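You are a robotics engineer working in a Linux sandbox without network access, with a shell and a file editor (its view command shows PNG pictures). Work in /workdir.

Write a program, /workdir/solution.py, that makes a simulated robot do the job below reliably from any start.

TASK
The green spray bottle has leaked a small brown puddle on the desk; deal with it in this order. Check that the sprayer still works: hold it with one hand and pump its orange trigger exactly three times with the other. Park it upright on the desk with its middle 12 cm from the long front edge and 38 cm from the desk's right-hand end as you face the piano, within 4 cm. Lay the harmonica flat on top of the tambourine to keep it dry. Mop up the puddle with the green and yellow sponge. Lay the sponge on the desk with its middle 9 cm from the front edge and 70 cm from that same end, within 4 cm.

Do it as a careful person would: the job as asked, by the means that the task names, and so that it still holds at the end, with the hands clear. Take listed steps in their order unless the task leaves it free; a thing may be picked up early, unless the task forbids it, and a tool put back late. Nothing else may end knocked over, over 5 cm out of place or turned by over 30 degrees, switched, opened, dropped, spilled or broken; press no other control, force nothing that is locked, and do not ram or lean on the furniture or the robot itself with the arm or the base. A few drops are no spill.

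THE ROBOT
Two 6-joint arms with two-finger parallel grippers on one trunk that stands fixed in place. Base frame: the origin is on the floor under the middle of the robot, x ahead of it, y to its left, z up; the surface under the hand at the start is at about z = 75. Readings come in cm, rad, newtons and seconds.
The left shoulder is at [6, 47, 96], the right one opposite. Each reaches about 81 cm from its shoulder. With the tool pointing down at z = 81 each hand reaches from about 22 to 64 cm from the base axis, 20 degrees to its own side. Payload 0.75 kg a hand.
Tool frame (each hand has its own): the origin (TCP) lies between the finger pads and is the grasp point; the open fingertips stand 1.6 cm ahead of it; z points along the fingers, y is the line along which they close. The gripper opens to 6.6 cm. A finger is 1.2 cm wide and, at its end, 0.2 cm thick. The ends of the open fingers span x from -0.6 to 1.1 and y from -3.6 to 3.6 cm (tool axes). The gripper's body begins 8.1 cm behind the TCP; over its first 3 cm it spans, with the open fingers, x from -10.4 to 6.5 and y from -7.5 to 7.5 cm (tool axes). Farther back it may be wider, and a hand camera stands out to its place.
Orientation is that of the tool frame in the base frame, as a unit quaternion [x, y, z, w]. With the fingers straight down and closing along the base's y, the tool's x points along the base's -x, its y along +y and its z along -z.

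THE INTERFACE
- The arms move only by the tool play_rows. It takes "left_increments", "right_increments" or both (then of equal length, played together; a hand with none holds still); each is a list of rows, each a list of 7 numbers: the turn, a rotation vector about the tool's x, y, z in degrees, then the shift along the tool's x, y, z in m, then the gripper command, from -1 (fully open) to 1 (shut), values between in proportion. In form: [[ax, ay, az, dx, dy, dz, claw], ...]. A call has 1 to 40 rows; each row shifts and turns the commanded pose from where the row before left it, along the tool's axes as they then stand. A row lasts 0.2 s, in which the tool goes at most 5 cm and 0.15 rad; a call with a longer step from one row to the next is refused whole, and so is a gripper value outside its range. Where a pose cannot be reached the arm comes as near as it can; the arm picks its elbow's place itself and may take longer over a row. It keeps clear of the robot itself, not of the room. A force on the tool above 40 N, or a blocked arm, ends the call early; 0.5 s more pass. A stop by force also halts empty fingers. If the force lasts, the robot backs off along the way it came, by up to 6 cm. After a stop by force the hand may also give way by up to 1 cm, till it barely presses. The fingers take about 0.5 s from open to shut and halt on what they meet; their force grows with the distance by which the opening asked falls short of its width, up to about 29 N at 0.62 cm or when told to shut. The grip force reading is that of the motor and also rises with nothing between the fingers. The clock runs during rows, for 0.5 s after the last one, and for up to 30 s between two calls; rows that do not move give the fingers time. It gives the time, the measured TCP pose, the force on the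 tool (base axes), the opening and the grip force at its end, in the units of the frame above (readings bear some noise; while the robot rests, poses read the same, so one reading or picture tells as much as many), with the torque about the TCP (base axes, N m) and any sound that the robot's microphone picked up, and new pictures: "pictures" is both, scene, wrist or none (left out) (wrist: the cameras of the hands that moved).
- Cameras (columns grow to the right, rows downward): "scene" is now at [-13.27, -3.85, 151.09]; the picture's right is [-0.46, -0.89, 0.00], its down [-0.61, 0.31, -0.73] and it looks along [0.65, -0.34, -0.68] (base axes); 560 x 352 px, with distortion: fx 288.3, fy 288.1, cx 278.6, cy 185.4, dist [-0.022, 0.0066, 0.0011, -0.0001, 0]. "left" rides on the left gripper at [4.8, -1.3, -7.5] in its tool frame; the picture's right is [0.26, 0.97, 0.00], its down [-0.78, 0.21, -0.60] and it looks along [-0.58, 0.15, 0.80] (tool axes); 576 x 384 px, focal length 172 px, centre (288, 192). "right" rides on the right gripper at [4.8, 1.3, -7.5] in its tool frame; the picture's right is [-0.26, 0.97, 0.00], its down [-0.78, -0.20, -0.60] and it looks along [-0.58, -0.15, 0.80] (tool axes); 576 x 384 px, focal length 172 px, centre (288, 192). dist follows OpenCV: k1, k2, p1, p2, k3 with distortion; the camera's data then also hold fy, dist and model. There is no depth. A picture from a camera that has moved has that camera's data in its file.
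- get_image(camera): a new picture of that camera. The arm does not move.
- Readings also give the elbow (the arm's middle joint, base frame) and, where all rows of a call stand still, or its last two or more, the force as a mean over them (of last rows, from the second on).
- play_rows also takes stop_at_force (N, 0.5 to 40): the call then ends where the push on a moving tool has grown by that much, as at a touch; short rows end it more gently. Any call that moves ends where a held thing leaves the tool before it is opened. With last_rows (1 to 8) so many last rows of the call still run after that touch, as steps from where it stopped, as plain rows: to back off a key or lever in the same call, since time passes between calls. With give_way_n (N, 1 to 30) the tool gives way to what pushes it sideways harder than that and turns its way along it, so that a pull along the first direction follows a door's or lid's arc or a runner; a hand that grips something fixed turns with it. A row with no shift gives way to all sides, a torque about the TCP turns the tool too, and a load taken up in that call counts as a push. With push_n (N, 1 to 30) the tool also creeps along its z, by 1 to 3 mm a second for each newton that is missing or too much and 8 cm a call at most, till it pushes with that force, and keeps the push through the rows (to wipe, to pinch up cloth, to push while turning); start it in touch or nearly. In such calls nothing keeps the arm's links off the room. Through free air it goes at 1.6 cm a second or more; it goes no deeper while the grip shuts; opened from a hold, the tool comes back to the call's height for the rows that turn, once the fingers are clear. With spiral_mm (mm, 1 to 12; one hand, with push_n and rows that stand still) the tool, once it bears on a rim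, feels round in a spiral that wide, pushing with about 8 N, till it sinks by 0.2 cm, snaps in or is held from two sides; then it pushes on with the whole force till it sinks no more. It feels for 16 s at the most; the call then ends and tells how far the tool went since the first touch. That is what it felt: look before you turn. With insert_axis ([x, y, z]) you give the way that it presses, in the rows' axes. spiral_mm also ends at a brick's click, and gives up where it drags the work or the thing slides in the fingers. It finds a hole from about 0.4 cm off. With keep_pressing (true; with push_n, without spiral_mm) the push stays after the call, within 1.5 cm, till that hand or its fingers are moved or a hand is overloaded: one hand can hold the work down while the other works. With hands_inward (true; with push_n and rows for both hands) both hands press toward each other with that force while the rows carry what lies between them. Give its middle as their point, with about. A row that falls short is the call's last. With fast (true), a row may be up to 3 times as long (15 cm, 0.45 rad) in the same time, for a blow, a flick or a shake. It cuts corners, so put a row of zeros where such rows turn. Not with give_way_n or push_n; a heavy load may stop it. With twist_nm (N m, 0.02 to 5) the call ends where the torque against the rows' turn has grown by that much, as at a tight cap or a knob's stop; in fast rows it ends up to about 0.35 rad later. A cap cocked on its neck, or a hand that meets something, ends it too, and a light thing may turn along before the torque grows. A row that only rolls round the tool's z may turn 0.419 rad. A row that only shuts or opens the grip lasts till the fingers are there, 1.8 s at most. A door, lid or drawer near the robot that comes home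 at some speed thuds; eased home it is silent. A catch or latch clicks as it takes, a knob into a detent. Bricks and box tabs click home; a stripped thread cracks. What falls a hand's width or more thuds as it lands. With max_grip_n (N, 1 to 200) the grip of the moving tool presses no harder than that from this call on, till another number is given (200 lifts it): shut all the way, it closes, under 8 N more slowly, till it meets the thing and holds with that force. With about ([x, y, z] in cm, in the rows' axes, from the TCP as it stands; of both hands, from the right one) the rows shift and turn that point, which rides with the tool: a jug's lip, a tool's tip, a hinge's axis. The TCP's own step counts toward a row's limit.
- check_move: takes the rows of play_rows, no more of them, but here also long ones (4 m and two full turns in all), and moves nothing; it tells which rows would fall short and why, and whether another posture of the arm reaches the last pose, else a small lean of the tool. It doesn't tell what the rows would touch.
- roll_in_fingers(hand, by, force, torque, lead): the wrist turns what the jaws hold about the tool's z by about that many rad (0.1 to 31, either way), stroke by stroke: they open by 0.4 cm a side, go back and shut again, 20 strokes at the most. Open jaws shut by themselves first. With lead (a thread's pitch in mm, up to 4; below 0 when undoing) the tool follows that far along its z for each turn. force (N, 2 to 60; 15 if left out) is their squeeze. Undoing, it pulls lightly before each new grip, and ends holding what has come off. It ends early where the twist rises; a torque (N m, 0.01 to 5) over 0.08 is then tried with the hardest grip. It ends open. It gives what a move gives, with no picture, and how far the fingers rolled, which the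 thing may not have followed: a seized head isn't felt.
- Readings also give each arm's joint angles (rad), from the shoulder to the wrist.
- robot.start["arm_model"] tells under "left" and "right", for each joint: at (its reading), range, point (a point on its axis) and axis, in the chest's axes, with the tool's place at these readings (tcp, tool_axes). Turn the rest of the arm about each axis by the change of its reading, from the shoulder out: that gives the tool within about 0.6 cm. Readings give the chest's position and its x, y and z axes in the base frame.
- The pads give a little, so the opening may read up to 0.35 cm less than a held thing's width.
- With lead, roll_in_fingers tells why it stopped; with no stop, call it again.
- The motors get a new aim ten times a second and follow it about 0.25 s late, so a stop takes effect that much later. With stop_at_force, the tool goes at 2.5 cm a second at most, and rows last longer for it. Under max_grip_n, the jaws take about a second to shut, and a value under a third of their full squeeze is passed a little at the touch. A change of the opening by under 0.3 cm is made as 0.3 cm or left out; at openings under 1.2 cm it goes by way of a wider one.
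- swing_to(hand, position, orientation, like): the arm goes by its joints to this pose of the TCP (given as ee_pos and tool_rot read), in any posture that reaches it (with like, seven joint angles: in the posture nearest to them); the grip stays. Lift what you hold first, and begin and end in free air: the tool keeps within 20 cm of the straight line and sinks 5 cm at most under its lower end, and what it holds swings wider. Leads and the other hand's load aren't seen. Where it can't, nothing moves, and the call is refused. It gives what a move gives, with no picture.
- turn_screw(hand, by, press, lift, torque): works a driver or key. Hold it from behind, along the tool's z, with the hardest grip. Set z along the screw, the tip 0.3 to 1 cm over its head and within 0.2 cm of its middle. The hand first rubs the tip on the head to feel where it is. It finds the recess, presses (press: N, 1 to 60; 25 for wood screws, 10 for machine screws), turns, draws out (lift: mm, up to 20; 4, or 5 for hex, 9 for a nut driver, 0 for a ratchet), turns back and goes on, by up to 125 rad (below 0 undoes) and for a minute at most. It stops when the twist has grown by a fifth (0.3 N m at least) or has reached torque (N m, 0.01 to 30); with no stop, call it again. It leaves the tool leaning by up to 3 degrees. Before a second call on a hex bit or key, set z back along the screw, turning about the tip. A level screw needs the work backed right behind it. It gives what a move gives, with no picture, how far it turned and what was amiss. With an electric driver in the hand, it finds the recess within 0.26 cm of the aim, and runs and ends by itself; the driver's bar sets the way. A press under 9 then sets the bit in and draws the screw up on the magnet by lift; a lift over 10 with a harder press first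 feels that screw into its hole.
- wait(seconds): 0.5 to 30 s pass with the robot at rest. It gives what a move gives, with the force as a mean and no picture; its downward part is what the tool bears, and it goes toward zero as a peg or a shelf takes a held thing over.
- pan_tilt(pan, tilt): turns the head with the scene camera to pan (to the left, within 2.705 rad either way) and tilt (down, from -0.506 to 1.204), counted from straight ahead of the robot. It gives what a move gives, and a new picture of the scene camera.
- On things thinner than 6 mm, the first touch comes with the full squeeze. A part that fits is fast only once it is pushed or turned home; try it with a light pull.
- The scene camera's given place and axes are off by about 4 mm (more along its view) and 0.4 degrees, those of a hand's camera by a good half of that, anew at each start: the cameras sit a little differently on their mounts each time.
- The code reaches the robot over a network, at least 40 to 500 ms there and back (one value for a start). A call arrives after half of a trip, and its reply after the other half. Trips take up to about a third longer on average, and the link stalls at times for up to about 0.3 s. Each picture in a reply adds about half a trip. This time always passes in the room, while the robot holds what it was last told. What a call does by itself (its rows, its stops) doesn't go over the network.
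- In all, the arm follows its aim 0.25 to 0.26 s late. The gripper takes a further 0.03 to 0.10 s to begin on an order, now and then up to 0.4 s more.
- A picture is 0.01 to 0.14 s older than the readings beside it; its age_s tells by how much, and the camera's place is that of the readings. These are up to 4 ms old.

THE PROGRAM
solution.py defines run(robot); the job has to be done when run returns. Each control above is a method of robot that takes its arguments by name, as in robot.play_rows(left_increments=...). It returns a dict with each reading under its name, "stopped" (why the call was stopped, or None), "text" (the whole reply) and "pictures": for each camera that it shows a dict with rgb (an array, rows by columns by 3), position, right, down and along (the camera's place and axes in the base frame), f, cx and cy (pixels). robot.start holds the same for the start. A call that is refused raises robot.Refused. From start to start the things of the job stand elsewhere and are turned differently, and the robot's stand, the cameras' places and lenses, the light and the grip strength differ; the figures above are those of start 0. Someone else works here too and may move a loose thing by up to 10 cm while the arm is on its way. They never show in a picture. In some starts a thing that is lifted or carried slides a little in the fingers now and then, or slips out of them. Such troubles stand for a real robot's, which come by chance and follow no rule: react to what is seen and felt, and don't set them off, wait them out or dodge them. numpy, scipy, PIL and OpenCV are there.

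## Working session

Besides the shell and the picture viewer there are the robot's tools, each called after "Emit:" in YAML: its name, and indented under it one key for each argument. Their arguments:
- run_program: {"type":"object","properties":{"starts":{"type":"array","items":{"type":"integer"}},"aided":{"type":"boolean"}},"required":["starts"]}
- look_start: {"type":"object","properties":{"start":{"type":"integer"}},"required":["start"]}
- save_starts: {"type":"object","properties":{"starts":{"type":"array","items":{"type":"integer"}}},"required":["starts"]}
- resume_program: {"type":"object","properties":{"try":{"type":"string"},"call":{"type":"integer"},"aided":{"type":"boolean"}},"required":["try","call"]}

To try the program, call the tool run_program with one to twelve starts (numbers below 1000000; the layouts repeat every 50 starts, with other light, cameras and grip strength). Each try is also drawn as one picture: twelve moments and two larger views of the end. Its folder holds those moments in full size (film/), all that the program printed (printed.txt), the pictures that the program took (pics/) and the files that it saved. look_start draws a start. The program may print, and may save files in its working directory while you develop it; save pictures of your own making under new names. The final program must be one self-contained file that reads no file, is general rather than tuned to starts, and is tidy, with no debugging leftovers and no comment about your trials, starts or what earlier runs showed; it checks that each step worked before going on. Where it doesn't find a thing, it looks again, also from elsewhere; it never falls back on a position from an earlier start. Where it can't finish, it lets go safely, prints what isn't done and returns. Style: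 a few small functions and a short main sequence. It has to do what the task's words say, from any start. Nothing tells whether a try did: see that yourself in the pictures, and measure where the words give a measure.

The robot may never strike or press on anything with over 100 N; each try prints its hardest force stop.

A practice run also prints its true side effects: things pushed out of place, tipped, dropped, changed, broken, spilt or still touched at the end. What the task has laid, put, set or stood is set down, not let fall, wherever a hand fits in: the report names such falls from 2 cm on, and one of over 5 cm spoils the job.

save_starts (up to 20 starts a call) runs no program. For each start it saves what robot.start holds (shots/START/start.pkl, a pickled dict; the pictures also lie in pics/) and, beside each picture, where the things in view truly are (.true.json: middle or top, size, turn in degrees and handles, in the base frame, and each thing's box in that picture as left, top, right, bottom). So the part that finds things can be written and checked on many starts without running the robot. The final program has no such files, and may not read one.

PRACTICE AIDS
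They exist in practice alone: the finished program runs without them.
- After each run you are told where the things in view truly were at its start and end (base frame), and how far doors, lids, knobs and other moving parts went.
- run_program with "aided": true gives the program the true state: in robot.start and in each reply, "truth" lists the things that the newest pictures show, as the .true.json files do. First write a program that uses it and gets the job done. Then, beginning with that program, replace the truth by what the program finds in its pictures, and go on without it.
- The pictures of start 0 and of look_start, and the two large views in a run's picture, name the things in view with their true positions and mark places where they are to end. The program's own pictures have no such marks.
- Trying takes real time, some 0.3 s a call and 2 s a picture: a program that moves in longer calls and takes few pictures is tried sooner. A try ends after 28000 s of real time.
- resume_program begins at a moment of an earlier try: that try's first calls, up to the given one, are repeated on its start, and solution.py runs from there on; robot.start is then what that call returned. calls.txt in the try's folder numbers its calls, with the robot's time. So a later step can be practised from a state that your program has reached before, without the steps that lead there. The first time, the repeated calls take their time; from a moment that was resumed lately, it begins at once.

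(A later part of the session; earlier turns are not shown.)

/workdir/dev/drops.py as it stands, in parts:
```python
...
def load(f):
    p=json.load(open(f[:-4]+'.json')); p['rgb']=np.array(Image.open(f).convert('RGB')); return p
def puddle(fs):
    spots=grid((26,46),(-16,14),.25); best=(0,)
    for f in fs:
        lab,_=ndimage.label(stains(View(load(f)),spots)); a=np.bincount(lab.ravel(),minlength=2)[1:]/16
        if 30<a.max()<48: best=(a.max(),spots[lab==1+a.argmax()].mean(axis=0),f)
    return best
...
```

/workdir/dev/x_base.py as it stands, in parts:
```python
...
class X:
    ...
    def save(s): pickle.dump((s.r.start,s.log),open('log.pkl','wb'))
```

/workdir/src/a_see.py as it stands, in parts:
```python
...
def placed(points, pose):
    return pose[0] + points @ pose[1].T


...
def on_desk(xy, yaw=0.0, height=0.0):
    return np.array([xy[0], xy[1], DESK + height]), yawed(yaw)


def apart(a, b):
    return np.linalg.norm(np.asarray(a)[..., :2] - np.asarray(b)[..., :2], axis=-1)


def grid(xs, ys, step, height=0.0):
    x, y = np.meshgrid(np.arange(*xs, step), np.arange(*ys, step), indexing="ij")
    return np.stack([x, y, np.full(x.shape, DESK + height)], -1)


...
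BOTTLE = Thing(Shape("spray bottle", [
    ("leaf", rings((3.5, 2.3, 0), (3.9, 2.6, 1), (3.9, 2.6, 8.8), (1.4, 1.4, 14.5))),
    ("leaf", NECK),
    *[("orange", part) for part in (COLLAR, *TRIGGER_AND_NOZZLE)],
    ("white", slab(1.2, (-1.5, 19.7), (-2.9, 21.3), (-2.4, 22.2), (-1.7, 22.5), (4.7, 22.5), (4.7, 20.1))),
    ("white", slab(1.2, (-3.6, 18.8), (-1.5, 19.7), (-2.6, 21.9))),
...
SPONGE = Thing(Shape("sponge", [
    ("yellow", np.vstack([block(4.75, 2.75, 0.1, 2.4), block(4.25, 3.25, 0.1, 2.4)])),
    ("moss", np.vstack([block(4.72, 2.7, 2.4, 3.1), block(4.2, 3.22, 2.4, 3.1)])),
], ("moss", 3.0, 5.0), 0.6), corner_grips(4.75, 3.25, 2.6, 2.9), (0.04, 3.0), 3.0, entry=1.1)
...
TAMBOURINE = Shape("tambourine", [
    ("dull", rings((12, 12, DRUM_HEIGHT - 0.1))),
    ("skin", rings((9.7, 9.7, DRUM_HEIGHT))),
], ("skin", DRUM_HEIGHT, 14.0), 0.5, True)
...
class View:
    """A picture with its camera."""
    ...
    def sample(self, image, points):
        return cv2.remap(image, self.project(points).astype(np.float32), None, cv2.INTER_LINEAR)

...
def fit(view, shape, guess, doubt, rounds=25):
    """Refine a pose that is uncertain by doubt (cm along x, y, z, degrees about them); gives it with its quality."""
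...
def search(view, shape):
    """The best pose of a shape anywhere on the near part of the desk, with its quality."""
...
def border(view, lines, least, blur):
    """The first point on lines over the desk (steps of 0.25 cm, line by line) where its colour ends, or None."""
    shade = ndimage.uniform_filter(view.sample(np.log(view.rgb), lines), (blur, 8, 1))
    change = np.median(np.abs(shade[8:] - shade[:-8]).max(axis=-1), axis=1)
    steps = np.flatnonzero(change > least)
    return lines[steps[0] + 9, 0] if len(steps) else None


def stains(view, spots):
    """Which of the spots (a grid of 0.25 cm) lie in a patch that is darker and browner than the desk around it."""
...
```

View /workdir/tmp/a.png

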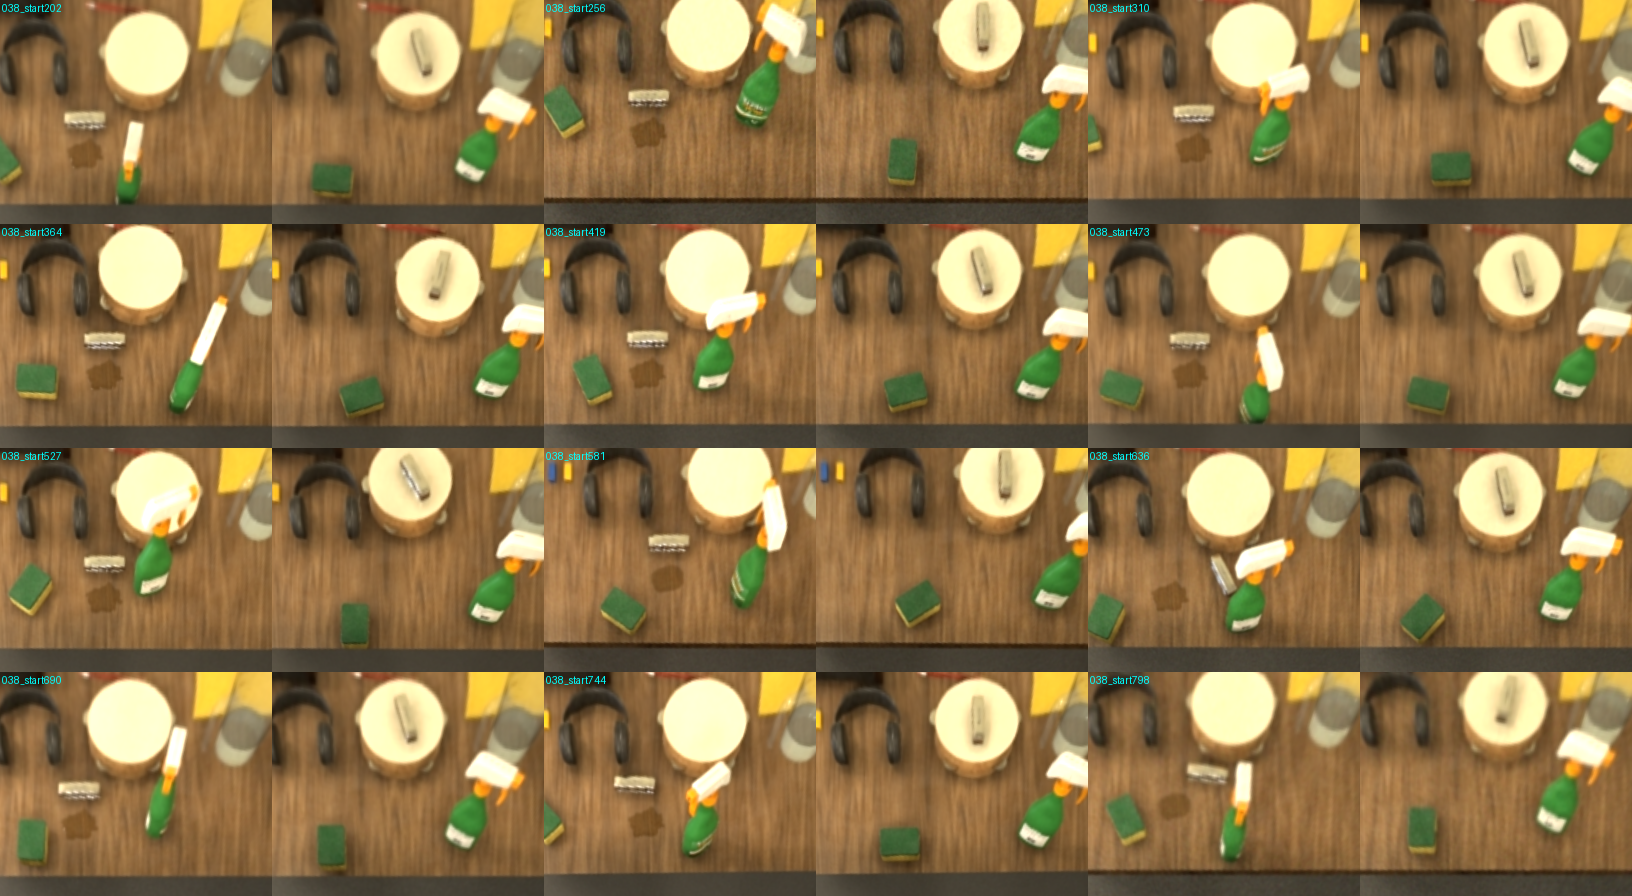

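View /workdir/tmp/b.png

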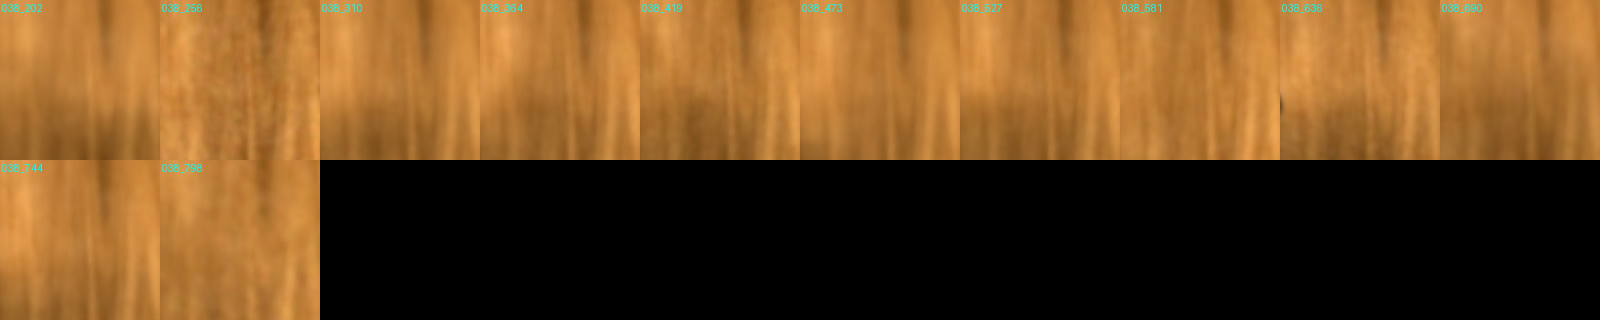

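```bash
cd /workdir && cat > dev/chk.py <<'E'
import sys,glob
sys.path.insert(0,'/workdir/dev')
from drops import *
truth={202:(55,(26.7,10.9),(29.6,-24.0)),256:(50,(30.9,4.3),(34.0,-27.9)),310:(50,(28.1,3.6),(29.7,-29.5)),364:(50,(27.7,3.6),(30.7,-28.5)),419:(50,(28.7,3.3),(29.9,-28.3)),473:(50,(27.8,8.4),(30.4,-27.5)),527:(50,(26.3,5.1),(30.4,-27.7)),581:(45,(31.6,.5),(33.7,-32.6)),636:(55,(27.7,9.6),(30.4,-23.6)),690:(55,(27.7,9.6),(30.6,-22.6)),744:(50,(27.9,4.6),(29.9,-29.3)),798:(55,(31.9,10.9),(34.6,-22.0))}
for s,(sy,sp,b) in truth.items():
    fs=sorted(glob.glob('/workdir/runs/038_start%d/pics/*_scene.png'%s))[1:]
    end=border(View(load(fs[0])), grid((26, 42), (-90, -40), 0.25).transpose(1, 0, 2)[::-1], 0.3, 8)[1]
    v=View(load(fs[-3])); p,q=search(v,SPONGE.shape); pb,qb=search(v,BOTTLE.shape); mb=placed(np.array([1.15,0,0]),pb)
    print(s,'end err %.1f'%(end-(sy-115)),'sponge err',(p[0][:2]-sp).round(1),'seen y off %.1f true %.1f'%(p[0][1]-end-70,sp[1]-(sy-45)),'| bottle err',(mb[:2]-b).round(1),'seen y off %.1f true %.1f'%(mb[1]-end-38,b[1]-(sy-77)))
for s,old,new in ((527,(56.4,-12.6),(59.7,-7.8)),(364,(56.4,-8.9),(53.5,-14.8))):
    d='/workdir/runs/038_start%d/pics/'%s
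    for f in sorted(glob.glob(d+'*.png')):
        n=int(f.split('/')[-1][:3]); cam=f.split('_')[-1][:-4]
        if not 90<n<185: continue
        p=load(f); v=View(p) if cam=='scene' else View(p,View(load(d+'000_%s.png'%cam)).gain)
        r=[fit(v,TAMBOURINE,on_desk(g),(1,1,0,0,0,0),12) for g in (old,new)]
        print(s,f[-13:],np.round(p['position']),*['%s %.2f'%(x[0][0][:2].round(1),x[1]) for x in r])
E
python dev/chk.py
```

```text
202 end err -0.8 sponge err [-0.7 -0.4] seen y off 1.3 true 0.9 | bottle err [-1.2 -0.2] seen y off -1.5 true -2.0
256 end err -0.8 sponge err [-0.4 -0.3] seen y off -0.2 true -0.7 | bottle err [-0.8 -0.4] seen y off -0.6 true -0.9
310 end err -2.0 sponge err [ 0.7 -0.6] seen y off -0.0 true -1.4 | bottle err [ 0.5 -0.8] seen y off -1.3 true -2.5
364 end err -1.2 sponge err [-0.  -0.3] seen y off -0.4 true -1.4 | bottle err [-0.3 -0.6] seen y off -0.8 true -1.5
419 end err -0.8 sponge err [0.3 0.1] seen y off -0.9 true -1.7 | bottle err [-0.1 -0.2] seen y off -0.8 true -1.3
473 end err 1.2 sponge err [0.3 0.2] seen y off 2.3 true 3.4 | bottle err [-0.5  0.9] seen y off -0.8 true -0.5
527 end err -0.5 sponge err [ 0.2 -0.2] seen y off 0.4 true 0.1 | bottle err [-0.4 -0.4] seen y off -0.6 true -0.7
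581 end err 0.0 sponge err [ 0.4 -0.1] seen y off 0.4 true 0.5 | bottle err [-0.4 -0.1] seen y off -0.7 true -0.6
636 end err -0.5 sponge err [0.5 0.4] seen y off 0.5 true -0.4 | bottle err [ 0.2 -0.1] seen y off -1.2 true -1.6
690 end err 0.2 sponge err [-0.5  1. ] seen y off 0.3 true -0.4 | bottle err [-0.8  0.6] seen y off -0.3 true -0.6
744 end err -0.2 sponge err [0.1 0.1] seen y off -0.1 true -0.4 | bottle err [-0.1  0.3] seen y off -1.7 true -2.3
798 end err -1.0 sponge err [-0.4 -0.9] seen y off 1.0 true 0.9 | bottle err [-0.9 -0.7] seen y off 0.3 true 0.0
527 104_scene.png [-14.  -1. 150.] [ 55.8 -12.8] 0.94 [ 55.8 -12.8] 0.93
527 105_scene.png [-14.  -1. 150.] [ 55.8 -12.8] 0.94 [ 55.8 -12.8] 0.93
527 108_right.png [41. -8. 91.] [ 56.6 -10.5] 0.85 [ 56.8 -10.2] 0.85
527 111_right.png [41. -7. 87.] [59.8 -6. ] 0.87 [59.8 -5.7] 0.87
527 114_right.png [40. -7. 85.] [60.  -6.2] 0.85 [60.1 -5.9] 0.85
527 129_scene.png [-14.  -1. 150.] [59.2 -8.2] 0.92 [59.2 -8.2] 0.92
527 132_right.png [40. -9. 89.] [59.9 -6.1] 0.86 [59.9 -6. ] 0.86
527 135_right.png [40. -8. 86.] [60.  -5.8] 0.82 [60.1 -5.7] 0.82
527 138_right.png [40. -8. 85.] [ 53.2 -17.2] 1.00 [60.3 -5.4] 0.82
527 150_right.png [ 49. -11.  90.] [59.  -6.6] 0.73 [59.2 -6.5] 0.74
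527 165_scene.png [-14.  -1. 150.] [59.2 -8.2] 0.91 [59.2 -8.2] 0.90
527 166_scene.png [-14.  -1. 150.] [59.2 -8.2] 0.91 [59.2 -8.2] 0.90
527 /168_left.png [32. 25. 94.] [ 59.  -19.5] 0.74 [58.8 -4.6] 0.18
527 /170_left.png [32. 25. 91.] [ 56.4 -12.6] 0.00 [54.2 -8.3] 0.79
527 /173_left.png [32. 25. 89.] [ 56.4 -12.6] 0.00 [59.7 -7.8] 0.00
364 094_scene.png [-14.  -1. 150.] [56.3 -8.8] 0.92 [56.2 -9. ] 0.93
364 095_scene.png [-14.  -1. 150.] [56.3 -8.8] 0.92 [56.2 -9. ] 0.93
364 /099_left.png [43.  1. 94.] [56.9 -8.7] 0.92 [56.8 -8.8] 0.93
364 /102_left.png [43.  1. 91.] [ 58.  -13.8] 0.99 [ 53.4 -16.3] 1.00
364 /104_left.png [43.  1. 89.] [ 57.5 -12.9] 1.00 [ 53.9 -15.7] 1.00
364 137_scene.png [-14.  -1. 150.] [ 53.5 -14.6] 0.94 [ 53.4 -14.7] 0.93
364 139_right.png [ 31. -10.  94.] [ 54.9 -13.6] 0.67 [ 54.9 -13.8] 0.68
364 143_right.png [ 31. -10.  91.] [ 54.4 -13.2] 0.71 [ 54.4 -13.3] 0.71
364 145_right.png [ 31. -10.  89.] [ 54.3 -13.1] 0.73 [ 54.4 -13.2] 0.73
364 157_right.png [53. -9. 95.] [ 54.6 -14.9] 0.42 [ 54.5 -15.1] 0.42
364 180_scene.png [-14.  -1. 150.] [ 53.5 -14.6] 0.94 [ 53.4 -14.7] 0.93
364 182_right.png [ 31. -13.  94.] [ 54.5 -13.1] 0.81 [ 54.5 -13.2] 0.81
```

```bash
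cd /workdir && for d in runs/038_start*; do echo "$d head pictures after the last left-hand picture: $(ls $d/pics | grep png | tac | sed '/left/,$d' | wc -l)"; done; cmp solution.py final_v38.py && cmp solution.py runs/038_start798/solution.py && echo "solution.py is the tested file"
```

```text
runs/038_start202 head pictures after the last left-hand picture: 4
runs/038_start256 head pictures after the last left-hand picture: 4
runs/038_start310 head pictures after the last left-hand picture: 4
runs/038_start364 head pictures after the last left-hand picture: 4
runs/038_start419 head pictures after the last left-hand picture: 5
runs/038_start473 head pictures after the last left-hand picture: 4
runs/038_start527 head pictures after the last left-hand picture: 4
runs/038_start581 head pictures after the last left-hand picture: 4
runs/038_start636 head pictures after the last left-hand picture: 4
runs/038_start690 head pictures after the last left-hand picture: 4
runs/038_start744 head pictures after the last left-hand picture: 4
runs/038_start798 head pictures after the last left-hand picture: 4
solution.py is the tested file
```

```bash
cd /workdir && python - <<'E'
import sys,glob
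sys.path.insert(0,'dev')
from drops import *
ns={}; exec(open('/workdir/src/a_see.py').read(),ns)
fs=sorted(glob.glob('runs/038_start419/pics/*_scene.png'))[1:]
c=puddle(fs)[1]; tiles=[]
for f in fs[-6:-3]:
    v=View(load(f)); g=grid((21,54),(-40,40),.25); reg=apart(g,c)<5.5
    print(f[-13:],'drop cells',ns['drops'](v,g,reg).sum(),'stain cells',(stains(v,g)&reg).sum())
    s=grid((-8,8),(-8,8),.05)+c*[1,1,0]
    im=Image.fromarray(np.clip((v.sample(v.rgb,s)-25)*1.9,0,255).astype(np.uint8)[::-1,::-1]); ImageDraw.Draw(im).text((2,2),f[-13:],fill=(0,255,255)); tiles.append(np.array(im))
Image.fromarray(np.hstack(tiles)).save('tmp/a.png')
E
```

```text
140_scene.png drop cells 0 stain cells 631
203_scene.png drop cells 8 stain cells 0
241_scene.png drop cells 0 stain cells 0
```

View /workdir/tmp/a.png

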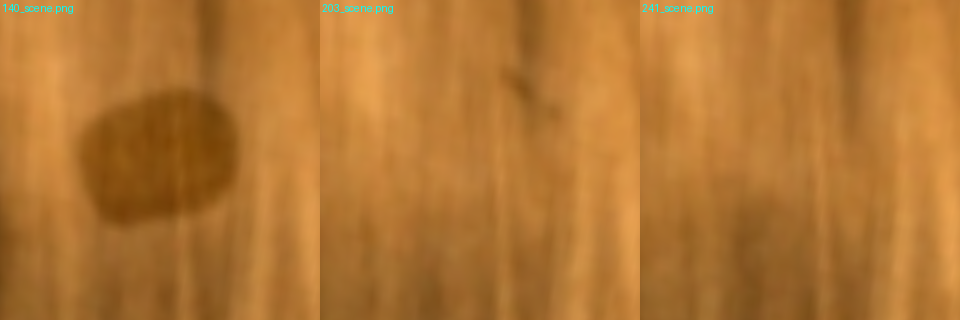

